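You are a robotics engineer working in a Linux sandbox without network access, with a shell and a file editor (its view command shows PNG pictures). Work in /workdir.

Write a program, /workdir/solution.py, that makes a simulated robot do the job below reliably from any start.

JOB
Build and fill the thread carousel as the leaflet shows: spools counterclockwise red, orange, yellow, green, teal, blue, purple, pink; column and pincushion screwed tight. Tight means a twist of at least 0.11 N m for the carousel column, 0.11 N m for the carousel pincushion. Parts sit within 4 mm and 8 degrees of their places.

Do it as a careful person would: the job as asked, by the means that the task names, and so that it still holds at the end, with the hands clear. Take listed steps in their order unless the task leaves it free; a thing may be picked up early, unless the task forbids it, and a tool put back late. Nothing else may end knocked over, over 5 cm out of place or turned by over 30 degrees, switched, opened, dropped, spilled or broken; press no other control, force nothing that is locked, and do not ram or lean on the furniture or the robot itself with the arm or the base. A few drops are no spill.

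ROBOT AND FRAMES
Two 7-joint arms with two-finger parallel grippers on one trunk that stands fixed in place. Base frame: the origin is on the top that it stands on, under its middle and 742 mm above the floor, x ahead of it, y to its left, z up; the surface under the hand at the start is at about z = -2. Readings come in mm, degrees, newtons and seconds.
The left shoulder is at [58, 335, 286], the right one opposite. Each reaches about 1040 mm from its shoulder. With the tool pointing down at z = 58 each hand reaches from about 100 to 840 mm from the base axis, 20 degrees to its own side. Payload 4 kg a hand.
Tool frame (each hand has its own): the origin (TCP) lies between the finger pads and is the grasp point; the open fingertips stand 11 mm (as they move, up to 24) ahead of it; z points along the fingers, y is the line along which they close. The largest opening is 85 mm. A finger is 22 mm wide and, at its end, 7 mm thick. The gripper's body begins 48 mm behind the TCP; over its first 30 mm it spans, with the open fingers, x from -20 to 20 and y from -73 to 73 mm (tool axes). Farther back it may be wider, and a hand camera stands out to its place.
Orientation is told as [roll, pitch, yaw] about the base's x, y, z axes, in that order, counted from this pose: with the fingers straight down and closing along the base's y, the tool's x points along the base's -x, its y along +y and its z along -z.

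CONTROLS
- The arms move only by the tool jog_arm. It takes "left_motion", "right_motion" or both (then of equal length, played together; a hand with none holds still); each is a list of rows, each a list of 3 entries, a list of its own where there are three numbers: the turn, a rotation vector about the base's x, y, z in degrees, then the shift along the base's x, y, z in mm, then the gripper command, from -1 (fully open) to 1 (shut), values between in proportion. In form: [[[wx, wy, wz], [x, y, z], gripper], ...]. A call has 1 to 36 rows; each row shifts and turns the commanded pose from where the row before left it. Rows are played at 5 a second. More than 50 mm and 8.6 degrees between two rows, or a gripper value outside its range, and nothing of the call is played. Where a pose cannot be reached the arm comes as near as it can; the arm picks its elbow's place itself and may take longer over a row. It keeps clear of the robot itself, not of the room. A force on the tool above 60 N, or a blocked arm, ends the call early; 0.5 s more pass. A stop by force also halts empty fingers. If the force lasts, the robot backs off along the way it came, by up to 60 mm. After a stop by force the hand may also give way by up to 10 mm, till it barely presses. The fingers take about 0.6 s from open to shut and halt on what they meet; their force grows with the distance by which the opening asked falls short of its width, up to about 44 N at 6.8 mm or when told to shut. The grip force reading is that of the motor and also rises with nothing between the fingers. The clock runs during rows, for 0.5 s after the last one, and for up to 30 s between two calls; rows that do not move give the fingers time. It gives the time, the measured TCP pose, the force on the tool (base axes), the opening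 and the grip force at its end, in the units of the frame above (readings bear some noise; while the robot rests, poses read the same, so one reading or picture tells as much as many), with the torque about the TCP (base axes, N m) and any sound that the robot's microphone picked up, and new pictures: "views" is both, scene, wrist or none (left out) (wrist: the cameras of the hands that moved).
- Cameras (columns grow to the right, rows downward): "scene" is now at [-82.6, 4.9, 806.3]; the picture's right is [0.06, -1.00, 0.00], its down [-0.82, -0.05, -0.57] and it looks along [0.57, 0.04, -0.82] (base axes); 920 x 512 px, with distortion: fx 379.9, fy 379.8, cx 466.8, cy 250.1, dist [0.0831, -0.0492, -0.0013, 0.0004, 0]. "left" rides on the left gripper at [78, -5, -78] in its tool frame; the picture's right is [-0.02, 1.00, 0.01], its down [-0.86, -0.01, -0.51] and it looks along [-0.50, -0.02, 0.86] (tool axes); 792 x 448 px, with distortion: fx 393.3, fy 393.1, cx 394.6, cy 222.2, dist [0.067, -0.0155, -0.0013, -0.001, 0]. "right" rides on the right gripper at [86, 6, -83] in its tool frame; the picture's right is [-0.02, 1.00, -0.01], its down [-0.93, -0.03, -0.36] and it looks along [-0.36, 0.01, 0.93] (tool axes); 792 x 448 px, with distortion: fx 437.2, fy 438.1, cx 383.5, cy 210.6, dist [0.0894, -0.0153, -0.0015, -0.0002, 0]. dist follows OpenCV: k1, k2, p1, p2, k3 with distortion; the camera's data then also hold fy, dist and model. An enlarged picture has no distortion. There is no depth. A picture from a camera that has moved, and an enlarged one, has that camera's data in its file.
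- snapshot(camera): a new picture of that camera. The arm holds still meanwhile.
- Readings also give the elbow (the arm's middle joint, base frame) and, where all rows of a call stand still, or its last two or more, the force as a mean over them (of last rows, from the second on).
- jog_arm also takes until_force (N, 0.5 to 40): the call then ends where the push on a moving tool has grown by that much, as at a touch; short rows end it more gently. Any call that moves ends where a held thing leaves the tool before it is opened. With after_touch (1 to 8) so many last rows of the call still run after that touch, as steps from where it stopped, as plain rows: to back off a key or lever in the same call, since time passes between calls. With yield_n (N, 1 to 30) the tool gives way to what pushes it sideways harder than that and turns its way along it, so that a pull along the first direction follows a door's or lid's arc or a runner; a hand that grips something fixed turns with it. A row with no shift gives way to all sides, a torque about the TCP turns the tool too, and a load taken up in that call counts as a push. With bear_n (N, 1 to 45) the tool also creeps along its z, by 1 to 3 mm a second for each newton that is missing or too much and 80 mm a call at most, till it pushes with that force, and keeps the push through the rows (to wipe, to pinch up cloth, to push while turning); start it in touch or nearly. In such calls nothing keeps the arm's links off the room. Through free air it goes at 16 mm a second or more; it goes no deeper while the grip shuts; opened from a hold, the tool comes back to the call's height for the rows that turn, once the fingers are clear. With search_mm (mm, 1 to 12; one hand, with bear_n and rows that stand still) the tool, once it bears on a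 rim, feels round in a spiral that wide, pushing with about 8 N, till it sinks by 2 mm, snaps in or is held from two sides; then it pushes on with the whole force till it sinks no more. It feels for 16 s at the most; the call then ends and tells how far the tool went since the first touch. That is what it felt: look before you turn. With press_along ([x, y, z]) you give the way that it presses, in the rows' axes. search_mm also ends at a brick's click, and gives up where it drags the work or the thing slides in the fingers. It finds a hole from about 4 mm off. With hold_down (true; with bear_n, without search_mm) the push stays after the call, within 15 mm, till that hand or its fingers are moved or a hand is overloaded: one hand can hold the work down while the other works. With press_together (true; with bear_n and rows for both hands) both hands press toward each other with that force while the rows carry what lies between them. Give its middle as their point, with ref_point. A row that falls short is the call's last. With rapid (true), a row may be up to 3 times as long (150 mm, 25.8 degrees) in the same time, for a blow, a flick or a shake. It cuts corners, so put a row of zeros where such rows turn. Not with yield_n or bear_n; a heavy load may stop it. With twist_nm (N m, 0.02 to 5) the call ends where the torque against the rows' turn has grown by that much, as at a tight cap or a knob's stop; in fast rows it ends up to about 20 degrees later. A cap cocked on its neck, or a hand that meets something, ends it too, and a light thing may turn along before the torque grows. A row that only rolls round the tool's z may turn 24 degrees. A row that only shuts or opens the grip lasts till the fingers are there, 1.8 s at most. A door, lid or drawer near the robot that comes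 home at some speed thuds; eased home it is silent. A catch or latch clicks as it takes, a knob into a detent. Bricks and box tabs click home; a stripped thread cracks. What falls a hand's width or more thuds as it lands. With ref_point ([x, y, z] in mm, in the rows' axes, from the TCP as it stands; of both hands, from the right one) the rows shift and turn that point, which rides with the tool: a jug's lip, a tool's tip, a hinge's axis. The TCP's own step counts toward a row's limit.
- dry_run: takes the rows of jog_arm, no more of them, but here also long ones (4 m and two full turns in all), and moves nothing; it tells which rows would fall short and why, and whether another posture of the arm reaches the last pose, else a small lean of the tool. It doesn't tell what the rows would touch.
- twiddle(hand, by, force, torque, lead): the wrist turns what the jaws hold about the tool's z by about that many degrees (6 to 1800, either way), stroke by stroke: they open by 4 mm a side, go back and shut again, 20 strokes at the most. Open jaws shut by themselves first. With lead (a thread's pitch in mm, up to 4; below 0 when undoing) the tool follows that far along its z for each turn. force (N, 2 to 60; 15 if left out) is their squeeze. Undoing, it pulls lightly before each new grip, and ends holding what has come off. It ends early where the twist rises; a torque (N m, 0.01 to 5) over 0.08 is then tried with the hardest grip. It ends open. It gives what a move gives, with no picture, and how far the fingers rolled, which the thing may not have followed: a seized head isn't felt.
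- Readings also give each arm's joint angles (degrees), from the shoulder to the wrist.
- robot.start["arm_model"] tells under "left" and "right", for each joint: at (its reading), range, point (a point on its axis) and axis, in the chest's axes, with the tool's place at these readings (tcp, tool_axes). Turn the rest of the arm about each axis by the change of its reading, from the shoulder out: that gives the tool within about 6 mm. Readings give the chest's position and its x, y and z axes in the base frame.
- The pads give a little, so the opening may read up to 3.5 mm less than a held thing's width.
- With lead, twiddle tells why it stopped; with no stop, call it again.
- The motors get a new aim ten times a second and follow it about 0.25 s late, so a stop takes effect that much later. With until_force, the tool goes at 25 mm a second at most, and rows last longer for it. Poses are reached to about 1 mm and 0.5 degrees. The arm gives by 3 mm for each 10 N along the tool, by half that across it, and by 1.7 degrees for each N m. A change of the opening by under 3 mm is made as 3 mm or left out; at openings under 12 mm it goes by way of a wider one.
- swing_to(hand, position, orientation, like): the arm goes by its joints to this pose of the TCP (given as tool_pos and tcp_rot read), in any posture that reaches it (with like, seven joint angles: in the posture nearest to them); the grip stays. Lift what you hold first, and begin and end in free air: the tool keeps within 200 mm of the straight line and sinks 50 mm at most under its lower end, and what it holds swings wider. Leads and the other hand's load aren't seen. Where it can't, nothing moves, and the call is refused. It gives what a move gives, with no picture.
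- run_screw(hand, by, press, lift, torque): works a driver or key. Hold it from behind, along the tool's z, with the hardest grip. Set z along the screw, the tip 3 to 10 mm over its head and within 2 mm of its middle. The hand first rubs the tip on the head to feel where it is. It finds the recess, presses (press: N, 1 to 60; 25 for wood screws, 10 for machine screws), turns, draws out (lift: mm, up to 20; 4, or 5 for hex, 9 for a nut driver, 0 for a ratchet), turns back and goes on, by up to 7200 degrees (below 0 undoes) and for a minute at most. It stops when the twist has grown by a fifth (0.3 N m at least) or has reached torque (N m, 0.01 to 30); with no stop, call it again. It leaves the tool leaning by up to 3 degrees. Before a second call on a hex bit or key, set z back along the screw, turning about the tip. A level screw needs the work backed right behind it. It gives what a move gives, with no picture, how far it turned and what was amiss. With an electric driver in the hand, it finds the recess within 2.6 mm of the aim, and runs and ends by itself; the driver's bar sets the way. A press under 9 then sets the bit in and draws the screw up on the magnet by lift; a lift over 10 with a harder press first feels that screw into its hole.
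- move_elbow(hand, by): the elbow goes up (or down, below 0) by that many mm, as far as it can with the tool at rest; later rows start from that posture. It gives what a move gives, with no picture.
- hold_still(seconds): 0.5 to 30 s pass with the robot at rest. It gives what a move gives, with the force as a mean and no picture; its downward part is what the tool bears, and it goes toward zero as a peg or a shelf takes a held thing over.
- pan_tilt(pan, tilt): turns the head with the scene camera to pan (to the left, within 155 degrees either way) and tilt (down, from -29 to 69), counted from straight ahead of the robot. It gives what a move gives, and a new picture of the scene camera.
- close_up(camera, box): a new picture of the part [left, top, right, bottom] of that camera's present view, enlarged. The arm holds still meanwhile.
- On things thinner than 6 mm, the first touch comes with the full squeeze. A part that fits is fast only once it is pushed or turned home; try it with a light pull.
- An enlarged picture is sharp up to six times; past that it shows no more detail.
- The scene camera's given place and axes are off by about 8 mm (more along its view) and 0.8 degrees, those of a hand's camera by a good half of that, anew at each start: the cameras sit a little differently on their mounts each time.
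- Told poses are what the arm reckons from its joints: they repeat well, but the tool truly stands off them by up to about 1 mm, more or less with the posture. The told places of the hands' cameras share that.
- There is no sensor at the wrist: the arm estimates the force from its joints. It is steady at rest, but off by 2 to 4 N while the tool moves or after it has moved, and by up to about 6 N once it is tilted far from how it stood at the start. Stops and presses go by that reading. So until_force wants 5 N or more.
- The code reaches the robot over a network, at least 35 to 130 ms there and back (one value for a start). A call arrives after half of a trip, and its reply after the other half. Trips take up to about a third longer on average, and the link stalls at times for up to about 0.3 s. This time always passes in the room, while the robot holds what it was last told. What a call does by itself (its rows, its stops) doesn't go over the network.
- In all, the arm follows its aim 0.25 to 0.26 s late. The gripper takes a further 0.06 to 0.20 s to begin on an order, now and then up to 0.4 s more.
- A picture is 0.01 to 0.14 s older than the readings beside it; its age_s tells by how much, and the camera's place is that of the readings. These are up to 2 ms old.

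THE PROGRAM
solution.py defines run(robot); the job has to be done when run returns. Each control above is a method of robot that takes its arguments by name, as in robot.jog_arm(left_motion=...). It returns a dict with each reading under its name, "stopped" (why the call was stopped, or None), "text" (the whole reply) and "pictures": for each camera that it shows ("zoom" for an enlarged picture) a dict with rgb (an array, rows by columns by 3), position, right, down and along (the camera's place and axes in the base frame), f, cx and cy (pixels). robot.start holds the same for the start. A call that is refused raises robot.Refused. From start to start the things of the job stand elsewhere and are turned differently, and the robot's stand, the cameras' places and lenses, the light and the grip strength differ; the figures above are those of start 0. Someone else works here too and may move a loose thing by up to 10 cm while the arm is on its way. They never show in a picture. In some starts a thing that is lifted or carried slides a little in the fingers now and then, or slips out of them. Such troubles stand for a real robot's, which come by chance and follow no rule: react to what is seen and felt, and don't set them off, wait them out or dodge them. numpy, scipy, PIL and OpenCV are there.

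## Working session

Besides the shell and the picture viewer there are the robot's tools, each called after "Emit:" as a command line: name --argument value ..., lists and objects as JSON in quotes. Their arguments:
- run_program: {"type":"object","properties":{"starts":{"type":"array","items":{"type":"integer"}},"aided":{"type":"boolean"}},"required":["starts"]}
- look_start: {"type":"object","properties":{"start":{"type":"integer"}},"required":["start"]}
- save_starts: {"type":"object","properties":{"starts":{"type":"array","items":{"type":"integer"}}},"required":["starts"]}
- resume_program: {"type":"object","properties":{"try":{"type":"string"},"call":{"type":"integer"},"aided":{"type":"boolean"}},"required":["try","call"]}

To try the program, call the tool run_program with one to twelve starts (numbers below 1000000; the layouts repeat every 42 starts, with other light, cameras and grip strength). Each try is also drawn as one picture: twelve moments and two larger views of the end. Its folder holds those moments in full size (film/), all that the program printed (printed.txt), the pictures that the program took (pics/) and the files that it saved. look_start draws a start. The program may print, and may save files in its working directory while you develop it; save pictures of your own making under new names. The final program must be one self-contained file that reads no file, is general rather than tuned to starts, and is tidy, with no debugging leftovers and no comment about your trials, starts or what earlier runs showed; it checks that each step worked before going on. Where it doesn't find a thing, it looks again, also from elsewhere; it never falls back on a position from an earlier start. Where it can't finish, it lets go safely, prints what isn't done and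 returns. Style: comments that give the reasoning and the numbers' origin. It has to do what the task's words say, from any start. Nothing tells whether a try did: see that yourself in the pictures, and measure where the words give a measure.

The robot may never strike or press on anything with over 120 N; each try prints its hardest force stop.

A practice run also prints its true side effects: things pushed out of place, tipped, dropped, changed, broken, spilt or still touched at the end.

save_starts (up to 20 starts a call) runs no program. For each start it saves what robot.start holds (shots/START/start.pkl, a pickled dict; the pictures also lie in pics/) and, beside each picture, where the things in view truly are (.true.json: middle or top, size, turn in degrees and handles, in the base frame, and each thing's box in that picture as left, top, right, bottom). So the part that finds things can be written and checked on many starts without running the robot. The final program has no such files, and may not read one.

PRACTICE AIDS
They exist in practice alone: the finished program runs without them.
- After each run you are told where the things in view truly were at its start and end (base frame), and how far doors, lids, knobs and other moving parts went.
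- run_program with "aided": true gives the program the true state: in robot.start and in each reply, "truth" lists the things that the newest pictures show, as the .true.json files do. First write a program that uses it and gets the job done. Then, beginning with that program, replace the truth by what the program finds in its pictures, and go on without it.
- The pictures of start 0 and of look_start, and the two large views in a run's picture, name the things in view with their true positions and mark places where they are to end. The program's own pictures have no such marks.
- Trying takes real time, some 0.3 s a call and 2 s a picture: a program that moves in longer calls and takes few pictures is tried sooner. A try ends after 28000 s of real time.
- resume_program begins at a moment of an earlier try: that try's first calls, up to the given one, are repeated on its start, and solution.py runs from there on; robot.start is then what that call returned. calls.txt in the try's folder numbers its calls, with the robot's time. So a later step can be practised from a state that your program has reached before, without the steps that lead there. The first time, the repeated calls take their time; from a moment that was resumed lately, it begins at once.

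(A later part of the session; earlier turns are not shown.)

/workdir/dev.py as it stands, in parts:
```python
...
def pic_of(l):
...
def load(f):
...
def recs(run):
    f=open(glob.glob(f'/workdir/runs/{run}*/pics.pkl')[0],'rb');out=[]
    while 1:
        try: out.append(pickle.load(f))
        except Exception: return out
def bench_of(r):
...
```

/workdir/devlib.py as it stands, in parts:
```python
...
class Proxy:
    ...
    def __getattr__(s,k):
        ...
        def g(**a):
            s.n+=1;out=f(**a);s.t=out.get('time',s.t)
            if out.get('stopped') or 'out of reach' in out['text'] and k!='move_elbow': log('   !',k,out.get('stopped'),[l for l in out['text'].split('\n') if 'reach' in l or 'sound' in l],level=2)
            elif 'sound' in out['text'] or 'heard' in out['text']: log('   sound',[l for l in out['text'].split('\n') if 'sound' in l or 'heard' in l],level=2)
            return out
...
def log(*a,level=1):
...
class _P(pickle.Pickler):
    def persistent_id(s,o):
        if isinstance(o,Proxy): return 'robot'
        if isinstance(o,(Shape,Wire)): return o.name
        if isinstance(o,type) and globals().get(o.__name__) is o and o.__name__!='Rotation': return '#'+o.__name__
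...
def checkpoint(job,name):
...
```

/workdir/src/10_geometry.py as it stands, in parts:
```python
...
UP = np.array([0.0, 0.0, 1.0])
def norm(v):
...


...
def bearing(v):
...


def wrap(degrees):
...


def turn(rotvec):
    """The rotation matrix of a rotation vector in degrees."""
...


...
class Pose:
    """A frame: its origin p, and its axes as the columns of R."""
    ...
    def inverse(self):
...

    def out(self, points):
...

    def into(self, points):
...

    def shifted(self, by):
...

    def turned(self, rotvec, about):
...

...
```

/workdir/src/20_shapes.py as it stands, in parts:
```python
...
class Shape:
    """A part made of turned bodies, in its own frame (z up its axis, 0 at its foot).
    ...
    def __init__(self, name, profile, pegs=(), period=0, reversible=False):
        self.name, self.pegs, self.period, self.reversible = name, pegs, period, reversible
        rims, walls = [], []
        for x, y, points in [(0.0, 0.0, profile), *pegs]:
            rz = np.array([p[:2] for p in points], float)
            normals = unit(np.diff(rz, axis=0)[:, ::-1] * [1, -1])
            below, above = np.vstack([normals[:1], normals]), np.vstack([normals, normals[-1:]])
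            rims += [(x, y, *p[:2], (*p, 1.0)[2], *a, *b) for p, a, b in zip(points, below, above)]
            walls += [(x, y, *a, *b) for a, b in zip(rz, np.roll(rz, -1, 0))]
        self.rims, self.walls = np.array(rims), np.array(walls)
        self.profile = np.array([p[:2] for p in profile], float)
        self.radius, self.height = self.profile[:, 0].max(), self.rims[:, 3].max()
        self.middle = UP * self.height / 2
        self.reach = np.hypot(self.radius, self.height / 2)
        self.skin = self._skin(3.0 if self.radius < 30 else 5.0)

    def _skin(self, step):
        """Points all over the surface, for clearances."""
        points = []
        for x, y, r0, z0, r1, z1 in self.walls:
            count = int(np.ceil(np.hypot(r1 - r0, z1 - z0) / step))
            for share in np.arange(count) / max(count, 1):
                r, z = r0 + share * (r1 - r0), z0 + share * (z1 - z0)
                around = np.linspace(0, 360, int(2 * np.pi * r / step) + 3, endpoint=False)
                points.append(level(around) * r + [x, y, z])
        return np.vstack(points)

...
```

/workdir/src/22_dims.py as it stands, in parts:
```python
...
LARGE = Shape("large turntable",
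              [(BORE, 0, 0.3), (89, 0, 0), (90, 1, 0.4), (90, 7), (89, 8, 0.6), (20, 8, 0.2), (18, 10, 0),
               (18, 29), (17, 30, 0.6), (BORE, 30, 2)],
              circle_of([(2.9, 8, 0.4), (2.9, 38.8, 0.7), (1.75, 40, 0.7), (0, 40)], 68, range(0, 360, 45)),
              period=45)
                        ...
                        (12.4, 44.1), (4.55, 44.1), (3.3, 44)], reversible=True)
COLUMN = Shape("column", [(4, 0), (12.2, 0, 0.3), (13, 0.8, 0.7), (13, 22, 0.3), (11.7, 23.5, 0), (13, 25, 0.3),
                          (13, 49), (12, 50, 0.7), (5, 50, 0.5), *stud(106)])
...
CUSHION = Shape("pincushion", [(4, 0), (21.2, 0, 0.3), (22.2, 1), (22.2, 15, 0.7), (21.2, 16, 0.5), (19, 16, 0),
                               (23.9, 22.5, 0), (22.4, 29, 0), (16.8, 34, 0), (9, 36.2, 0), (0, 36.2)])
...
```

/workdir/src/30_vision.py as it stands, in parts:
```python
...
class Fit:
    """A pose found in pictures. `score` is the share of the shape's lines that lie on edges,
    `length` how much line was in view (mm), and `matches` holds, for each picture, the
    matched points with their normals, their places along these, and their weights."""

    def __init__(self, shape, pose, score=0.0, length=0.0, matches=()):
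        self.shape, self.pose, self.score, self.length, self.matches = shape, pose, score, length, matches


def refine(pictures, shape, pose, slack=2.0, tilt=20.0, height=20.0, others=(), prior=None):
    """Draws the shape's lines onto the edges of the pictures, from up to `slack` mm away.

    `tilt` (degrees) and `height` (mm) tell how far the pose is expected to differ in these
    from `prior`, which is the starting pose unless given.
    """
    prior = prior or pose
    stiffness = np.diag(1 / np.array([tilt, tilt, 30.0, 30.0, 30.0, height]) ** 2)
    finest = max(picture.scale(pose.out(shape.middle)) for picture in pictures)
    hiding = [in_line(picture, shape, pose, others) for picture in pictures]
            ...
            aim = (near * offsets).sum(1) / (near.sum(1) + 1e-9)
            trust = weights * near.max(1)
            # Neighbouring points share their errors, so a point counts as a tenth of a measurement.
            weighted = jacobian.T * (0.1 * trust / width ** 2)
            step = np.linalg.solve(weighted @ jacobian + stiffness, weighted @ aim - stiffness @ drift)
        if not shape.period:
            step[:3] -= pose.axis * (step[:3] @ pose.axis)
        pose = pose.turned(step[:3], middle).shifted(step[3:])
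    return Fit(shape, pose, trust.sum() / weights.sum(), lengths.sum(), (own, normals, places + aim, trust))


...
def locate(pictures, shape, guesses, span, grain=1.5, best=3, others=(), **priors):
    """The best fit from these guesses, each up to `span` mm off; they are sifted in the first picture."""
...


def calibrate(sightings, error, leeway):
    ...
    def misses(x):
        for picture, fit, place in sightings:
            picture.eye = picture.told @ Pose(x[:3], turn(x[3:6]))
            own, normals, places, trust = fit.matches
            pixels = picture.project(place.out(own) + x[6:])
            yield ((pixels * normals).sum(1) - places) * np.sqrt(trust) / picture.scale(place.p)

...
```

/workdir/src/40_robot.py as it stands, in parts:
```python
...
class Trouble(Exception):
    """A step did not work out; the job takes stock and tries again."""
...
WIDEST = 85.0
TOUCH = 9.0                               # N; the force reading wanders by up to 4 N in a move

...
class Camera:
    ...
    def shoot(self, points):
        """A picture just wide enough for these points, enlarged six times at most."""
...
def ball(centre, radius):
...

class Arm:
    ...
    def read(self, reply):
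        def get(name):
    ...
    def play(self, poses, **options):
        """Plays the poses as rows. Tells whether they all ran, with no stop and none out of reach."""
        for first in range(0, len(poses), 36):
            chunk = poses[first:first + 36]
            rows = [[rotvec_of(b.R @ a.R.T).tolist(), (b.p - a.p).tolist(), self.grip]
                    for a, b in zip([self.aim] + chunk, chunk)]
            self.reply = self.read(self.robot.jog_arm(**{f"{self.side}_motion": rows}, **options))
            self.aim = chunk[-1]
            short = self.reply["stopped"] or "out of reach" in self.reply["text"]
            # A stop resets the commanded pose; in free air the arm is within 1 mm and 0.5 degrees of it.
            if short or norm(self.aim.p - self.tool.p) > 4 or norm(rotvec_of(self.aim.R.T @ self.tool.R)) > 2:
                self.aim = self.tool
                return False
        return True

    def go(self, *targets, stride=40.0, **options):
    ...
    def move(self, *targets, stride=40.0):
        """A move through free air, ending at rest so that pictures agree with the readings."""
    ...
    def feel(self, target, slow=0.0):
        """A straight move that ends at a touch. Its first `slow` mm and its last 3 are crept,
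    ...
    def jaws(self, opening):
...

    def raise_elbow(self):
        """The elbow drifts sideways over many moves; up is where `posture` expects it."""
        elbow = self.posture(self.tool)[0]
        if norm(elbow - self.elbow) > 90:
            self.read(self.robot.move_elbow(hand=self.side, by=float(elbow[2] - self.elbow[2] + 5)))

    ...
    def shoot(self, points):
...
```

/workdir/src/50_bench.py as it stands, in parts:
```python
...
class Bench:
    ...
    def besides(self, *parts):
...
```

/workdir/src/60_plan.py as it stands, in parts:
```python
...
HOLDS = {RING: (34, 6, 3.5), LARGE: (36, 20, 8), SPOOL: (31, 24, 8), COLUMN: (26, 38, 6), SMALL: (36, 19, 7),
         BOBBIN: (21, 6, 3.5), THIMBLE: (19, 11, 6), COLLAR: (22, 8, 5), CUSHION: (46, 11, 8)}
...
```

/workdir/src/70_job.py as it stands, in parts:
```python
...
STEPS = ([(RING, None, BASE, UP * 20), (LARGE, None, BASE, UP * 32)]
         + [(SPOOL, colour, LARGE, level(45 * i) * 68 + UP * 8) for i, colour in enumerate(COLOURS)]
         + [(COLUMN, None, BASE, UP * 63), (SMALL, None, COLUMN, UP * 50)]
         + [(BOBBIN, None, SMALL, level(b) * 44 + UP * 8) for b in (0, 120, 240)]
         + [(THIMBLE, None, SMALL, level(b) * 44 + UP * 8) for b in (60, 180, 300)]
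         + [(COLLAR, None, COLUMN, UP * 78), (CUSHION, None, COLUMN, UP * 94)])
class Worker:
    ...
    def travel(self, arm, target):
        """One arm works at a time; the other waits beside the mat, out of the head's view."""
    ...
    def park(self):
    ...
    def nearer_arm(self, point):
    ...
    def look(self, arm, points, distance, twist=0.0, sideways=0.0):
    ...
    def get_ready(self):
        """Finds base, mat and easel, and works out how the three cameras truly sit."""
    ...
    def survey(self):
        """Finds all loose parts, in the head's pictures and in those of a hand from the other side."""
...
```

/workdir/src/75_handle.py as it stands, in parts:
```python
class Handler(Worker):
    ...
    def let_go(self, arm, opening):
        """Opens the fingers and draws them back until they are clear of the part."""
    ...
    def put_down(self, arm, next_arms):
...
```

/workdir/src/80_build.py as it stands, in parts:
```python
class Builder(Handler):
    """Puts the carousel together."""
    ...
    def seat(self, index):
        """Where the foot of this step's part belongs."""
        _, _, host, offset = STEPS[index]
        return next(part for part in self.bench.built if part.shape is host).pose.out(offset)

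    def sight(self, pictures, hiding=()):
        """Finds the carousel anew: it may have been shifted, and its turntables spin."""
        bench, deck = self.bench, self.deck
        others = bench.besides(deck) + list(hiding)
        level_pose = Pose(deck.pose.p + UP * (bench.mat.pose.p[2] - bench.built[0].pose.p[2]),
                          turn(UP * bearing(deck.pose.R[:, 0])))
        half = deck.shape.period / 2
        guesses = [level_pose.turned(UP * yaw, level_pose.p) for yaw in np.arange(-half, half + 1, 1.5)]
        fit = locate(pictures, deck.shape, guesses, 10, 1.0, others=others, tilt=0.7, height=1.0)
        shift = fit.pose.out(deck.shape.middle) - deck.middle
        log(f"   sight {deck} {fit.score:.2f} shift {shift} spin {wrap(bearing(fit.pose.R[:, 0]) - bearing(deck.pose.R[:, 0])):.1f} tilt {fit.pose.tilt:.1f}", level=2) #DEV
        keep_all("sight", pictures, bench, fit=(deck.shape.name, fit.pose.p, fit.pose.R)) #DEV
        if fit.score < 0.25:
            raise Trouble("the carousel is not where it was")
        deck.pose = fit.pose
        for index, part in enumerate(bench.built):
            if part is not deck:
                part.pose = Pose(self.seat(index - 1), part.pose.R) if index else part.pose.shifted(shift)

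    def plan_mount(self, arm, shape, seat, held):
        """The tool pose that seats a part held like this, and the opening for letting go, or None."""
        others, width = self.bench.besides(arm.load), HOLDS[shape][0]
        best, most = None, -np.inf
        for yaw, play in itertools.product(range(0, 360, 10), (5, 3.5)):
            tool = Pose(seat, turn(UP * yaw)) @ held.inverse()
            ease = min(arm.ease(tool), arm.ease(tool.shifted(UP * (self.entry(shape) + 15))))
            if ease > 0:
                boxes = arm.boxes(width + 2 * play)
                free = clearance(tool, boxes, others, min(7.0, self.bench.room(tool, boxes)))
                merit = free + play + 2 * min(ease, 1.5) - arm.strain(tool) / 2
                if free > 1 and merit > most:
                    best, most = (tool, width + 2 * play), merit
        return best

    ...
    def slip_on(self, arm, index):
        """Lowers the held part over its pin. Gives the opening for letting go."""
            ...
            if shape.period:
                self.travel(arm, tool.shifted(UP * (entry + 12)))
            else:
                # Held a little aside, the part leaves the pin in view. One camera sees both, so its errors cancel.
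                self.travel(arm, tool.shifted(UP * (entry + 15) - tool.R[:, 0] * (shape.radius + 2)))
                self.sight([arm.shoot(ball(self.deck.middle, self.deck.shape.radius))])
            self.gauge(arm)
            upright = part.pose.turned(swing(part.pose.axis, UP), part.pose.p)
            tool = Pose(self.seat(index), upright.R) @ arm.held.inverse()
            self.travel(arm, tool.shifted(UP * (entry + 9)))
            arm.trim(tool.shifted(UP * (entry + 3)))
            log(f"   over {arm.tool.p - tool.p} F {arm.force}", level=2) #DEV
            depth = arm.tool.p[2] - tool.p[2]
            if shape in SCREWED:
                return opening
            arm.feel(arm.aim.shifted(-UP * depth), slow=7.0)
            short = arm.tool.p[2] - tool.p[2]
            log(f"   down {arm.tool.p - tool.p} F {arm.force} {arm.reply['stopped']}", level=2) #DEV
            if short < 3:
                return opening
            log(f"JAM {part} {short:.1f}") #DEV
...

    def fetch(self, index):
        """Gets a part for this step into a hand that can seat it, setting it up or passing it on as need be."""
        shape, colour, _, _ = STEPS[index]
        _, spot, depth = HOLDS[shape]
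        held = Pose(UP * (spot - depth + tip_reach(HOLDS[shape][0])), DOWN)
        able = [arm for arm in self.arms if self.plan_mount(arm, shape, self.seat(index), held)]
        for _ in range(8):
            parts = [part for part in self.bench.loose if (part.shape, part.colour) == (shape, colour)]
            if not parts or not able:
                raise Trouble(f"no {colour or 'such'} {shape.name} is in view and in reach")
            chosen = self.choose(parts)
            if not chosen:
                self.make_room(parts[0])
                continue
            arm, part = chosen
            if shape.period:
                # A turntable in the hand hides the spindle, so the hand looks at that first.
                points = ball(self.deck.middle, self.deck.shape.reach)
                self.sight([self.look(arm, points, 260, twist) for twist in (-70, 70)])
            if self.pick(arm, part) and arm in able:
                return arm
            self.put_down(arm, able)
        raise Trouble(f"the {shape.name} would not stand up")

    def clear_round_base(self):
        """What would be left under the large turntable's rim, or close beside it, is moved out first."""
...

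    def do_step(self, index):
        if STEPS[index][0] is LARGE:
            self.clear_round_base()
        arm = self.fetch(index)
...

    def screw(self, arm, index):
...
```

View /workdir/pics/m.png

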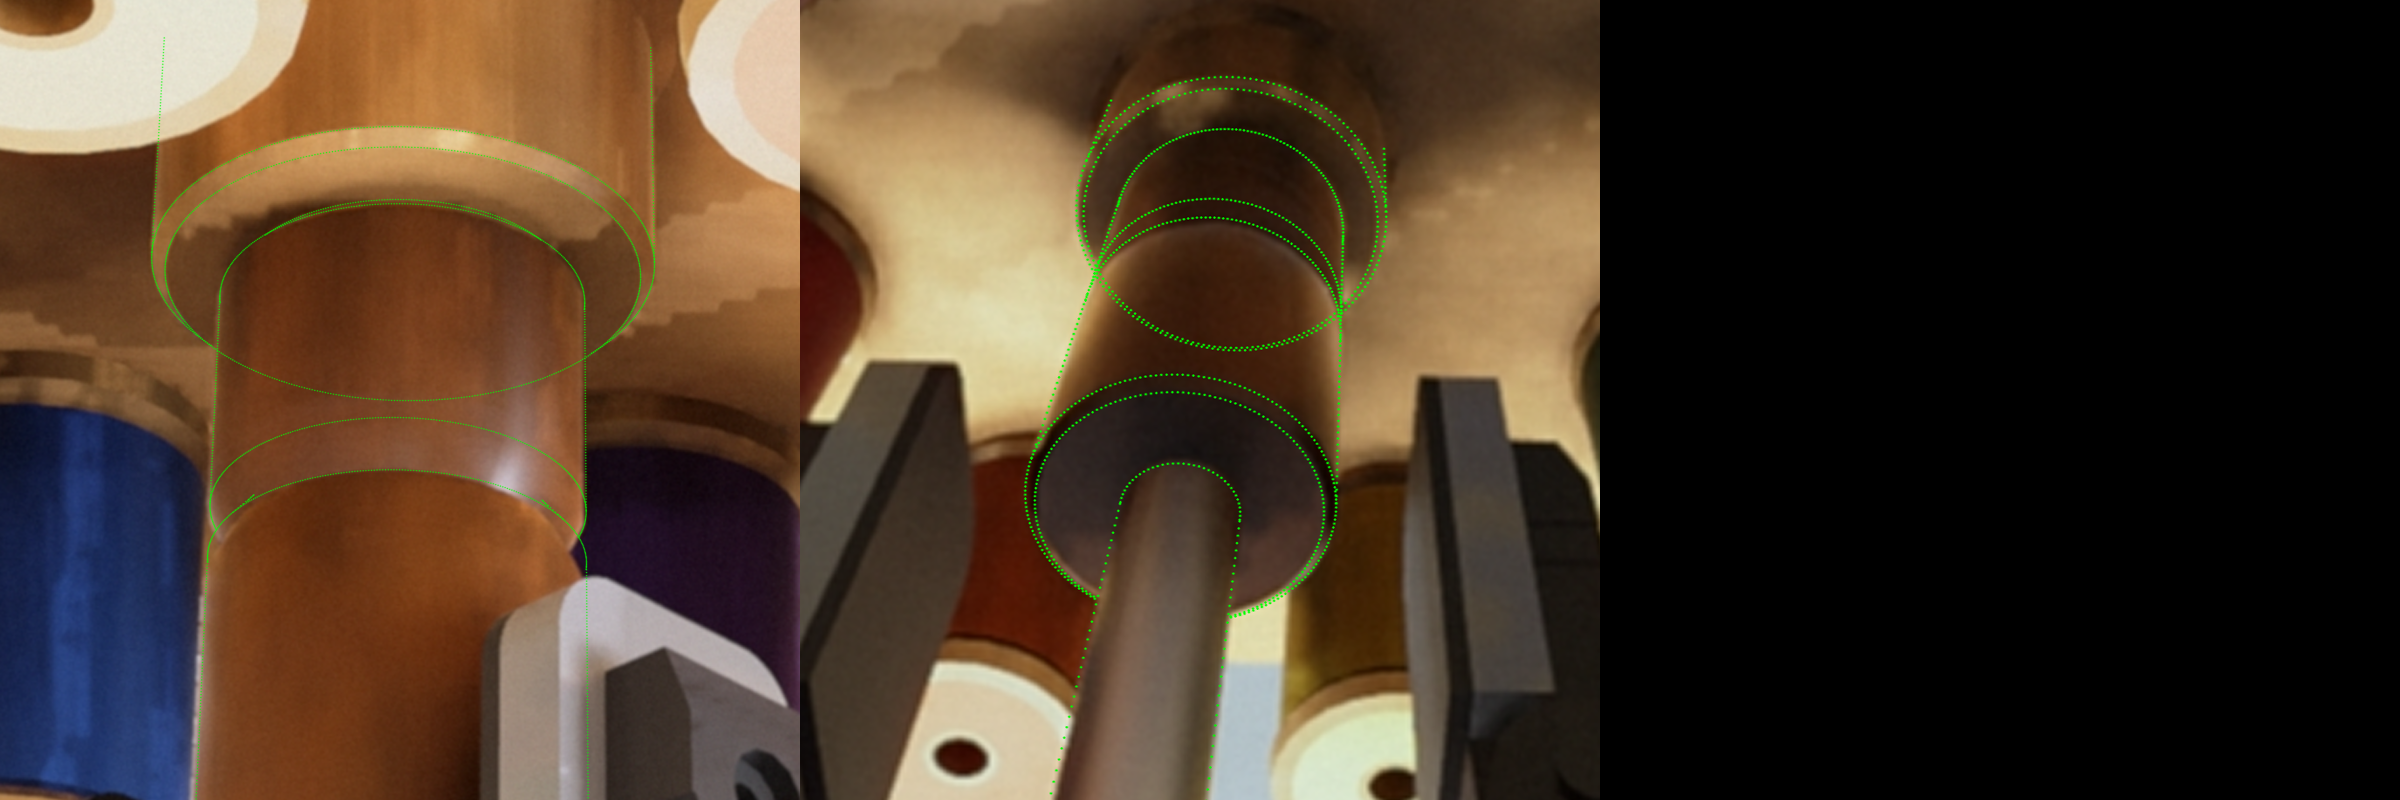

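```bash
cd /workdir && cat > ed.py <<'E'
def rep(f,*pairs):
    import glob
    p=glob.glob(f'/workdir/src/{f}*.py')[0];s=open(p).read()
    for a,b in zip(pairs[::2],pairs[1::2]):
        assert s.count(a)==1,(f,s.count(a),a)
        s=s.replace(a,b)
    open(p,'w').write(s)
def between(f,a,b,new):
    import glob
    p=glob.glob(f'/workdir/src/{f}*.py')[0];s=open(p).read()
    i=s.index(a);j=s.index(b,i+1) if b else len(s)
    open(p,'w').write(s[:i]+new+s[j:])
E
python3 - <<'E'
from ed import *
rep('22','''[(4, 0), (12.2, 0, 0.3), (13, 0.8, 0.7), (13, 22, 0.3), (11.7, 23.5, 0), (13, 25, 0.3),''','''[(4, 0), (12, 0, 0.3), (13, 1, 0.7), (13, 18, 0.1), (11.3, 20, 0), (13, 22, 0.5),''')
rep('20','''self.name, self.pegs, self.period, self.reversible = name, pegs, period, reversible
''','''self.name, self.profile, self.pegs = name, profile, list(pegs)
        self.period, self.reversible = period, reversible
''','''        self.profile = np.array([p[:2] for p in profile], float)
        self.radius, self.height = self.profile[:, 0].max(), self.rims[:, 3].max()
''','''        self.radius, self.height = self.rims[:, 2].max(), self.rims[:, 3].max()
''','''    def _skin(self, step):''','''    def carrying(self, loads):
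        """This shape together with others, each given with the place of its foot."""
        bodies = [(x, y, [(r, height + z, *weight) for r, height, *weight in shape.profile])
                  for shape, (x, y, z) in loads]
        return Shape(self.name, self.profile, self.pegs + bodies, self.period)

    def _skin(self, step):''')
rep('30','''`matches` holds, for each picture, the
    matched points with their normals, their places along these, and their weights."""''','''`matches` holds the matched points
    with their normals, their places along these, the trust in them and their weights."""''',
'''shape, pose, score, length, matches

''','''shape, pose, score, length, matches

    @property
    def pin_score(self):
        """The score of a turntable's pins and their loads alone: all that is over the disc and outside the hub."""
        if not self.matches:
            return 0.0
        own, _, _, trust, weights = self.matches
        pins = (own[:, 2] > 8.5) & (norm(own[:, :2]) > 28)
        return trust[pins].sum() / (weights[pins].sum() + 5)

''','places + aim, trust))','places + aim, trust, weights))','own, normals, places, trust = fit','own, normals, places, trust, _ = fit')
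rep('40','''            short = self.reply["stopped"] or''','''            if self.load and self.opening < HOLDS[self.load.shape][0] - 7:
                lost, self.load, self.aim = self.load, None, self.tool
                raise Trouble(f"the {lost} slipped out of the fingers")
            short = self.reply["stopped"] or''',
'''    def raise_elbow(self):''','''    def twiddle(self, degrees):
        """Turns a screwed part in (or out, below 0) until it is tight or has turned that far. Gives how far it turned."""
        rolled = 0.0
        for _ in range(5):  # a call lasts a minute, or two and a half turns, at most
            way = float(np.sign(degrees))
            reply = self.read(self.robot.twiddle(hand=self.side, by=way * min(abs(degrees) - rolled, 1800),
                                                 force=15, torque=TIGHTEN, lead=way * PITCH))
            rolled += abs(reply["fingers rolled"])
            log(f"   twiddle {rolled} {reply['stopped']} at {self.tool.p}", level=2) #DEV
            if reply["stopped"] or rolled > abs(degrees) - 30:
                break
        self.aim, self.grip = self.tool, 1 - 2 * self.opening / WIDEST
        return rolled

    def twist(self):
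        """The twist that the part between the open fingers withstands. The reading's offset
        stays put while the arm rests, so the twist is what vanishes when the fingers let go."""
        opening, start = self.opening, self.aim
        self.play([start.turned(start.axis * -a, start.p) for a in (3, 6)])
        self.jaws(0)
        self.play([start.turned(start.axis * -a, start.p) for a in (4, 2, 0)])
        held = self.torque[2]
        self.jaws(opening)
        log(f"   twist {held - self.torque[2]:.2f}", level=2) #DEV
        return held - self.torque[2]

    def raise_elbow(self):''',
'''TOUCH = 9.0 ''','''PITCH = 1.25                              # mm; both threads are M8
TIGHT, TIGHTEN = 0.11, 0.22               # N m: what the job asks, and twice that for the reading's noise
TOUCH = 9.0 ''')
between('80','    def sight(self','    def plan_mount','''    def sight(self, pictures, span=10):
        """Finds the carousel anew: it may have been shifted, and its turntables spin."""
        bench, deck = self.bench, self.deck
        # The deck is fitted as one body with all that stands on it and with the spindle.
        whole = [part for part in bench.built if part is deck or not part.shape.period and (
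            deck.pose.into(part.pose.p)[2] > 0 or norm(deck.pose.into(part.pose.p)[:2]) < 10)]
        shape = deck.shape.carrying([(part.shape, deck.pose.into(part.pose.p)) for part in whole if part is not deck])
        priors = dict(others=bench.besides(*whole), tilt=0.7, height=1.0)
        before = Pose(deck.pose.p + UP * (bench.mat.pose.p[2] - bench.built[0].pose.p[2]),
                      turn(UP * bearing(deck.pose.R[:, 0])))
        fit = locate(pictures, shape, [before], span, 1.0, **priors)
        if shape.period and fit.pin_score < 0.3:
            log(f"   pins {fit.pin_score:.2f}", level=2) #DEV
            guesses = [fit.pose.turned(UP * yaw, fit.pose.p) for yaw in np.arange(0, 360, 2.5)]
            spun = locate(pictures, shape, guesses, 2, 1.0, **priors)
            fit = spun if spun.pin_score > max(0.2, 1.4 * fit.pin_score) else fit
        log(f"   sight {deck} {fit.score:.2f} pins {fit.pin_score:.2f} shift {fit.pose.p - deck.pose.p} spin {wrap(bearing(fit.pose.R[:, 0]) - bearing(deck.pose.R[:, 0])):.1f} tilt {fit.pose.tilt:.1f}", level=2) #DEV
        keep_all("sight", pictures, bench, fit=(deck.shape.name, fit.pose.p, fit.pose.R)) #DEV
        if fit.score < 0.25:
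            raise Trouble("the carousel is not where it was")
        shift, motion = fit.pose.p - deck.pose.p, fit.pose @ deck.pose.inverse()
        for part in bench.built:
            part.pose = motion @ part.pose if part in whole else part.pose.shifted(shift)

''')
rep('80','''        """Where the foot of this step's part belongs."""
        _, _, host, offset = STEPS[index]
        return next(part for part in self.bench.built if part.shape is host).pose.out(offset)
''','''        """The pose in which this step's part belongs."""
        _, _, host, offset = STEPS[index]
        return next(part for part in self.bench.built if part.shape is host).pose @ Pose(offset)
''','tool = Pose(seat, turn(UP * yaw))','tool = Pose(seat.p, turn(UP * yaw))','tool = Pose(self.seat(index), upright.R)','tool = Pose(self.seat(index).p, upright.R)')
between('80','            depth = arm.tool.p[2] - tool.p[2]','    def fetch','''            # A screwed part stops where its thread begins.
            end = tool.p[2] + THREAD * (shape in SCREWED)
            arm.feel(arm.aim.shifted(UP * (end - arm.tool.p[2])), slow=7.0)
            log(f"   down {arm.tool.p - tool.p} F {arm.force}", level=2) #DEV
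            # Feeling round for the hole would drag a turntable along, so a pin gets a second look first.
            if arm.tool.p[2] - end > 3 and (attempt or not STEPS[index][2].period):
                arm.play([arm.aim] * 3, bear_n=8, search_mm=3)
                arm.feel(arm.aim.shifted(UP * (end - arm.tool.p[2])))
                log(f"SEARCH {part} {arm.tool.p - tool.p}") #DEV
            if arm.tool.p[2] - end < 3:
                return opening
            log(f"JAM {part} {arm.tool.p[2] - end:.1f}") #DEV
            arm.move(arm.aim.shifted(UP * (tool.p[2] + entry + 10 - arm.tool.p[2])), stride=8.0)
        raise Trouble(f"the {part} does not go on")

    def is_seated(self, arm, part, index, twists=(None, 60, -60)):
        """Looks at the seat, from where the hand is (twist None) and if need be from elsewhere."""
        points = np.vstack([ball(self.deck.middle, self.deck.shape.radius),
                            ball(self.seat(index).out(part.shape.middle), part.shape.reach)])
        for twist in twists:
            picture = arm.shoot(points) if twist is None else self.look(arm, points, 230, twist)
            if not part.shape.period:
                self.sight([picture])
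            seat = self.seat(index)
            fit = locate([picture], part.shape, [Pose(seat.p, turn(UP * bearing(part.pose.R[:, 0])))], 3, 0.8,
                         others=self.bench.built, tilt=5.0, height=2.0)
            log(f"   seated {fit.score:.2f} off {fit.pose.p - seat.p} tilt {fit.pose.tilt:.1f}", level=2) #DEV
            keep_all("seated", [picture], self.bench, fit=(part.shape.name, fit.pose.p, fit.pose.R)) #DEV
            if fit.score > 0.3 and norm(fit.pose.p - seat.p) < 3.5 and fit.pose.tilt < 6:
                part.pose = seat @ Pose(R=turn(UP * bearing(fit.pose.R[:, 0] @ seat.R)))
                return True
        return False

''')
between('80','    def do_step',None,'''    def screw(self, arm):
        """Turns the part down its thread, and tries how tight it is."""
        part = arm.load
        for _ in range(3):
            rolled = arm.twiddle(360 * (THREAD / PITCH + 2))
            # One trial is off by about 0.05 N m; each also tightens by 0.03.
            twists = [arm.twist() for _ in range(2)]
            if np.mean(twists) > TIGHT + 0.05:
                return
        raise Trouble(f"the {part} does not come tight")

    def do_step(self, index):
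        if STEPS[index][0] is LARGE:
            self.clear_round_base()
        arm = self.fetch(index)
        part = self.in_hand = arm.load
        opening = self.slip_on(arm, index)
        if part.shape in SCREWED:
            checkpoint(self, "screw") #DEV
            self.screw(arm)
        self.let_go(arm, opening)
        if not self.is_seated(arm, part, index):
            raise Trouble(f"the {part} is not on its seat")
        self.tick_off(part)

    def tick_off(self, part):
        self.bench.loose.remove(part)
        self.bench.built.append(part)
        self.in_hand = None

    def take_stock(self, index):
        """After trouble nothing is taken for granted: frees the hand, and finds the carousel and all parts anew."""
        bench, arm = self.bench, self.active
        if arm:
            arm.go(arm.tool.shifted(UP * 60), stride=10.0)
        self.park()
        wide = self.head.shoot(ball(self.deck.middle, 220))
        part, self.in_hand = self.in_hand, None
        near = self.nearer_arm(self.deck.middle)
        hidden = part and part.shape.period and not (arm and arm.load) and self.is_seated(near, part, index, [0])
        if not hidden:
            self.sight([wide], 130)
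        if arm and arm.load:
            self.travel(arm, arm.home)
            self.put_down(arm, self.arms)
        elif part and (hidden or part.shape not in SCREWED and self.is_seated(near, part, index, [0])):
            return self.tick_off(part)
        self.survey()

    def build(self):
        failures = 0
        self.survey()
        while len(self.bench.built) <= len(STEPS):
            try:
                if failures:
                    self.take_stock(len(self.bench.built) - 1)
                checkpoint(self, len(self.bench.built) - 1) #DEV
                self.do_step(len(self.bench.built) - 1)
                failures = 0
            except (Trouble, self.robot.Refused) as trouble:
                log("TROUBLE", trouble, level=0) #DEV
                checkpoint(self, "trouble") #DEV
                failures += 1
                if failures > 3:
                    raise


SCREWED = (COLUMN, CUSHION)
THREAD = 5.5  # mm of the stud's 12 that hold; the rest is a plain lead-in
''')
E
python3 - <<'E'
s=open('/workdir/devlib.py').read()
a=s.index("            if out.get('stopped')");b=s.index("            return out")
s=s[:a]+'''            odd=[l[:150] for l in out['text'].split('\\n') if not l.startswith(('left_','right_','chest','head','time','left joints','right joints','fingers r','strokes'))]
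            if odd and k not in('close_up','pan_tilt'): log('   !',k,*odd,level=2)
            if 'truth' in out:
                s.truth=out['truth']
'''+s[b:]
s=s.replace("s.r=r;","s.r=r;s.truth=None;").replace("nbuilt=","truth=PX.truth,nbuilt=")
s=s.replace("        if isinstance(o,Proxy): return 'robot'","        if isinstance(o,Proxy): return 'robot'")
open('/workdir/devlib.py','w').write(s)
E
cat > tail_full.py <<'E'
def run(robot):
    global PX
    cv2.setNumThreads(1)
    PX=Proxy(robot)
    job=Builder(PX)
    try:
        job.get_ready();job.build();job.park();log('DONE',level=0)
    except BaseException: log(traceback.format_exc(),level=1);log(traceback.format_exc().split('\n')[-2],level=0)
E
cat > t12.py <<'E'
exec(open('/workdir/dev.py').read())
def keep_all(*a,**k):pass
np.set_printoptions(precision=1)
for r in recs('012'):
    if r['tag']=='sight':
        j=Builder.__new__(Builder);j.bench=bench_of(r);t=time.time();print(r['n'],end='')
        j.sight([pic_of(l) for l in r['pics']]);print('        yaw %.1f  %.1fs'%(bearing(j.deck.pose.R[:,0]),time.time()-t))
E
timeout 500 python3 t12.py | paste - - | cut -c1-200
```

```text
71   sight base 0.63 pins 0.64 shift [-0.1 -0.3  0. ] spin -0.0 tilt 0.2	        yaw -0.0  0.0s
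80   sight base 0.55 pins 0.56 shift [0.2 0.2 0. ] spin 0.0 tilt 0.1	        yaw -0.0  0.0s
97   sight base 0.55 pins 0.57 shift [-0.2  0.   0.1] spin 0.0 tilt 0.1	        yaw -0.0  0.0s
115   sight base 0.34 pins 0.00 shift [-0.1 -0.  -0.1] spin -0.0 tilt 0.0	        yaw -0.0  0.0s
126   sight large turntable 0.53 pins 0.37 shift [0.1 0.1 1.3] spin 0.0 tilt 0.4	        yaw 30.0  0.0s
135   sight large turntable 0.43 pins 0.34 shift [ 0.1  0.  -0.3] spin -0.6 tilt 0.4	        yaw 29.4  0.0s
145   sight large turntable 0.53 pins 0.46 shift [ 0.3 -0.2  0.5] spin -0.1 tilt 0.2	        yaw 29.3  0.1s
154   sight large turntable 0.49 pins 0.47 shift [-0.4 -0.8 -0. ] spin -0.1 tilt 0.1	        yaw 29.3  0.1s
167   sight large turntable 0.51 pins 0.51 shift [-0.3  0.4  0. ] spin -0.2 tilt 0.3	        yaw 29.3  0.1s
176   sight large turntable 0.51 pins 0.55 shift [0.  0.1 0.7] spin 0.0 tilt 0.2	        yaw 29.7  0.1s
188   sight large turntable 0.54 pins 0.45 shift [ 0.3 -0.3  0. ] spin 0.1 tilt 0.3	        yaw 29.8  0.1s
197   sight large turntable 0.54 pins 0.53 shift [-0.1  0.   0.5] spin 0.0 tilt 0.2	        yaw 29.8  0.1s
208   sight large turntable 0.50 pins 0.44 shift [-0.2 -0.8  0.1] spin -0.1 tilt 0.3	        yaw 29.8  0.1s
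217   pins 0.13	   sight large turntable 0.53 pins 0.45 shift [0.4 0.3 0.4] spin -51.4 tilt 0.3
        yaw -15.3  3.5s	226   pins 0.02
   sight large turntable 0.54 pins 0.47 shift [0.1 0.1 0.2] spin -55.6 tilt 0.3	        yaw -16.0  4.5s
235   pins 0.03	   sight large turntable 0.54 pins 0.49 shift [ 0.  -0.2  0.6] spin -80.5 tilt 0.3
        yaw -61.8  4.3s	244   sight large turntable 0.50 pins 0.47 shift [-0.1 -0.   0.1] spin -0.3 tilt 0.2
        yaw 28.0  0.1s	254   sight large turntable 0.51 pins 0.44 shift [0.2 0.4 0.5] spin -0.1 tilt 0.4
        yaw 28.1  0.2s	263   sight large turntable 0.50 pins 0.46 shift [-0.1  0.   0.1] spin 0.4 tilt 0.4
        yaw 28.5  0.1s	273   sight large turntable 0.52 pins 0.51 shift [-0.4  0.1  0.8] spin -0.2 tilt 0.1
        yaw 28.4  0.1s	282   sight large turntable 0.45 pins 0.49 shift [-0.2  0.   0.4] spin 0.2 tilt 0.1
        yaw 28.7  0.2s	292   sight large turntable 0.48 pins 0.53 shift [-0.1  0.7  0.6] spin -0.1 tilt 0.4
        yaw 28.7  0.2s	301   sight large turntable 0.52 pins 0.59 shift [-0.4 -0.4  0.5] spin -0.2 tilt 0.3
        yaw 28.6  0.2s	303   pins 0.03
   sight large turntable 0.50 pins 0.51 shift [ 0.1 -0.4  0.9] spin -97.3 tilt 0.3	        yaw -61.3  7.1s
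314   sight large turntable 0.47 pins 0.47 shift [ 0.1 -0.   0.4] spin -1.6 tilt 0.2	        yaw 28.7  0.2s
```

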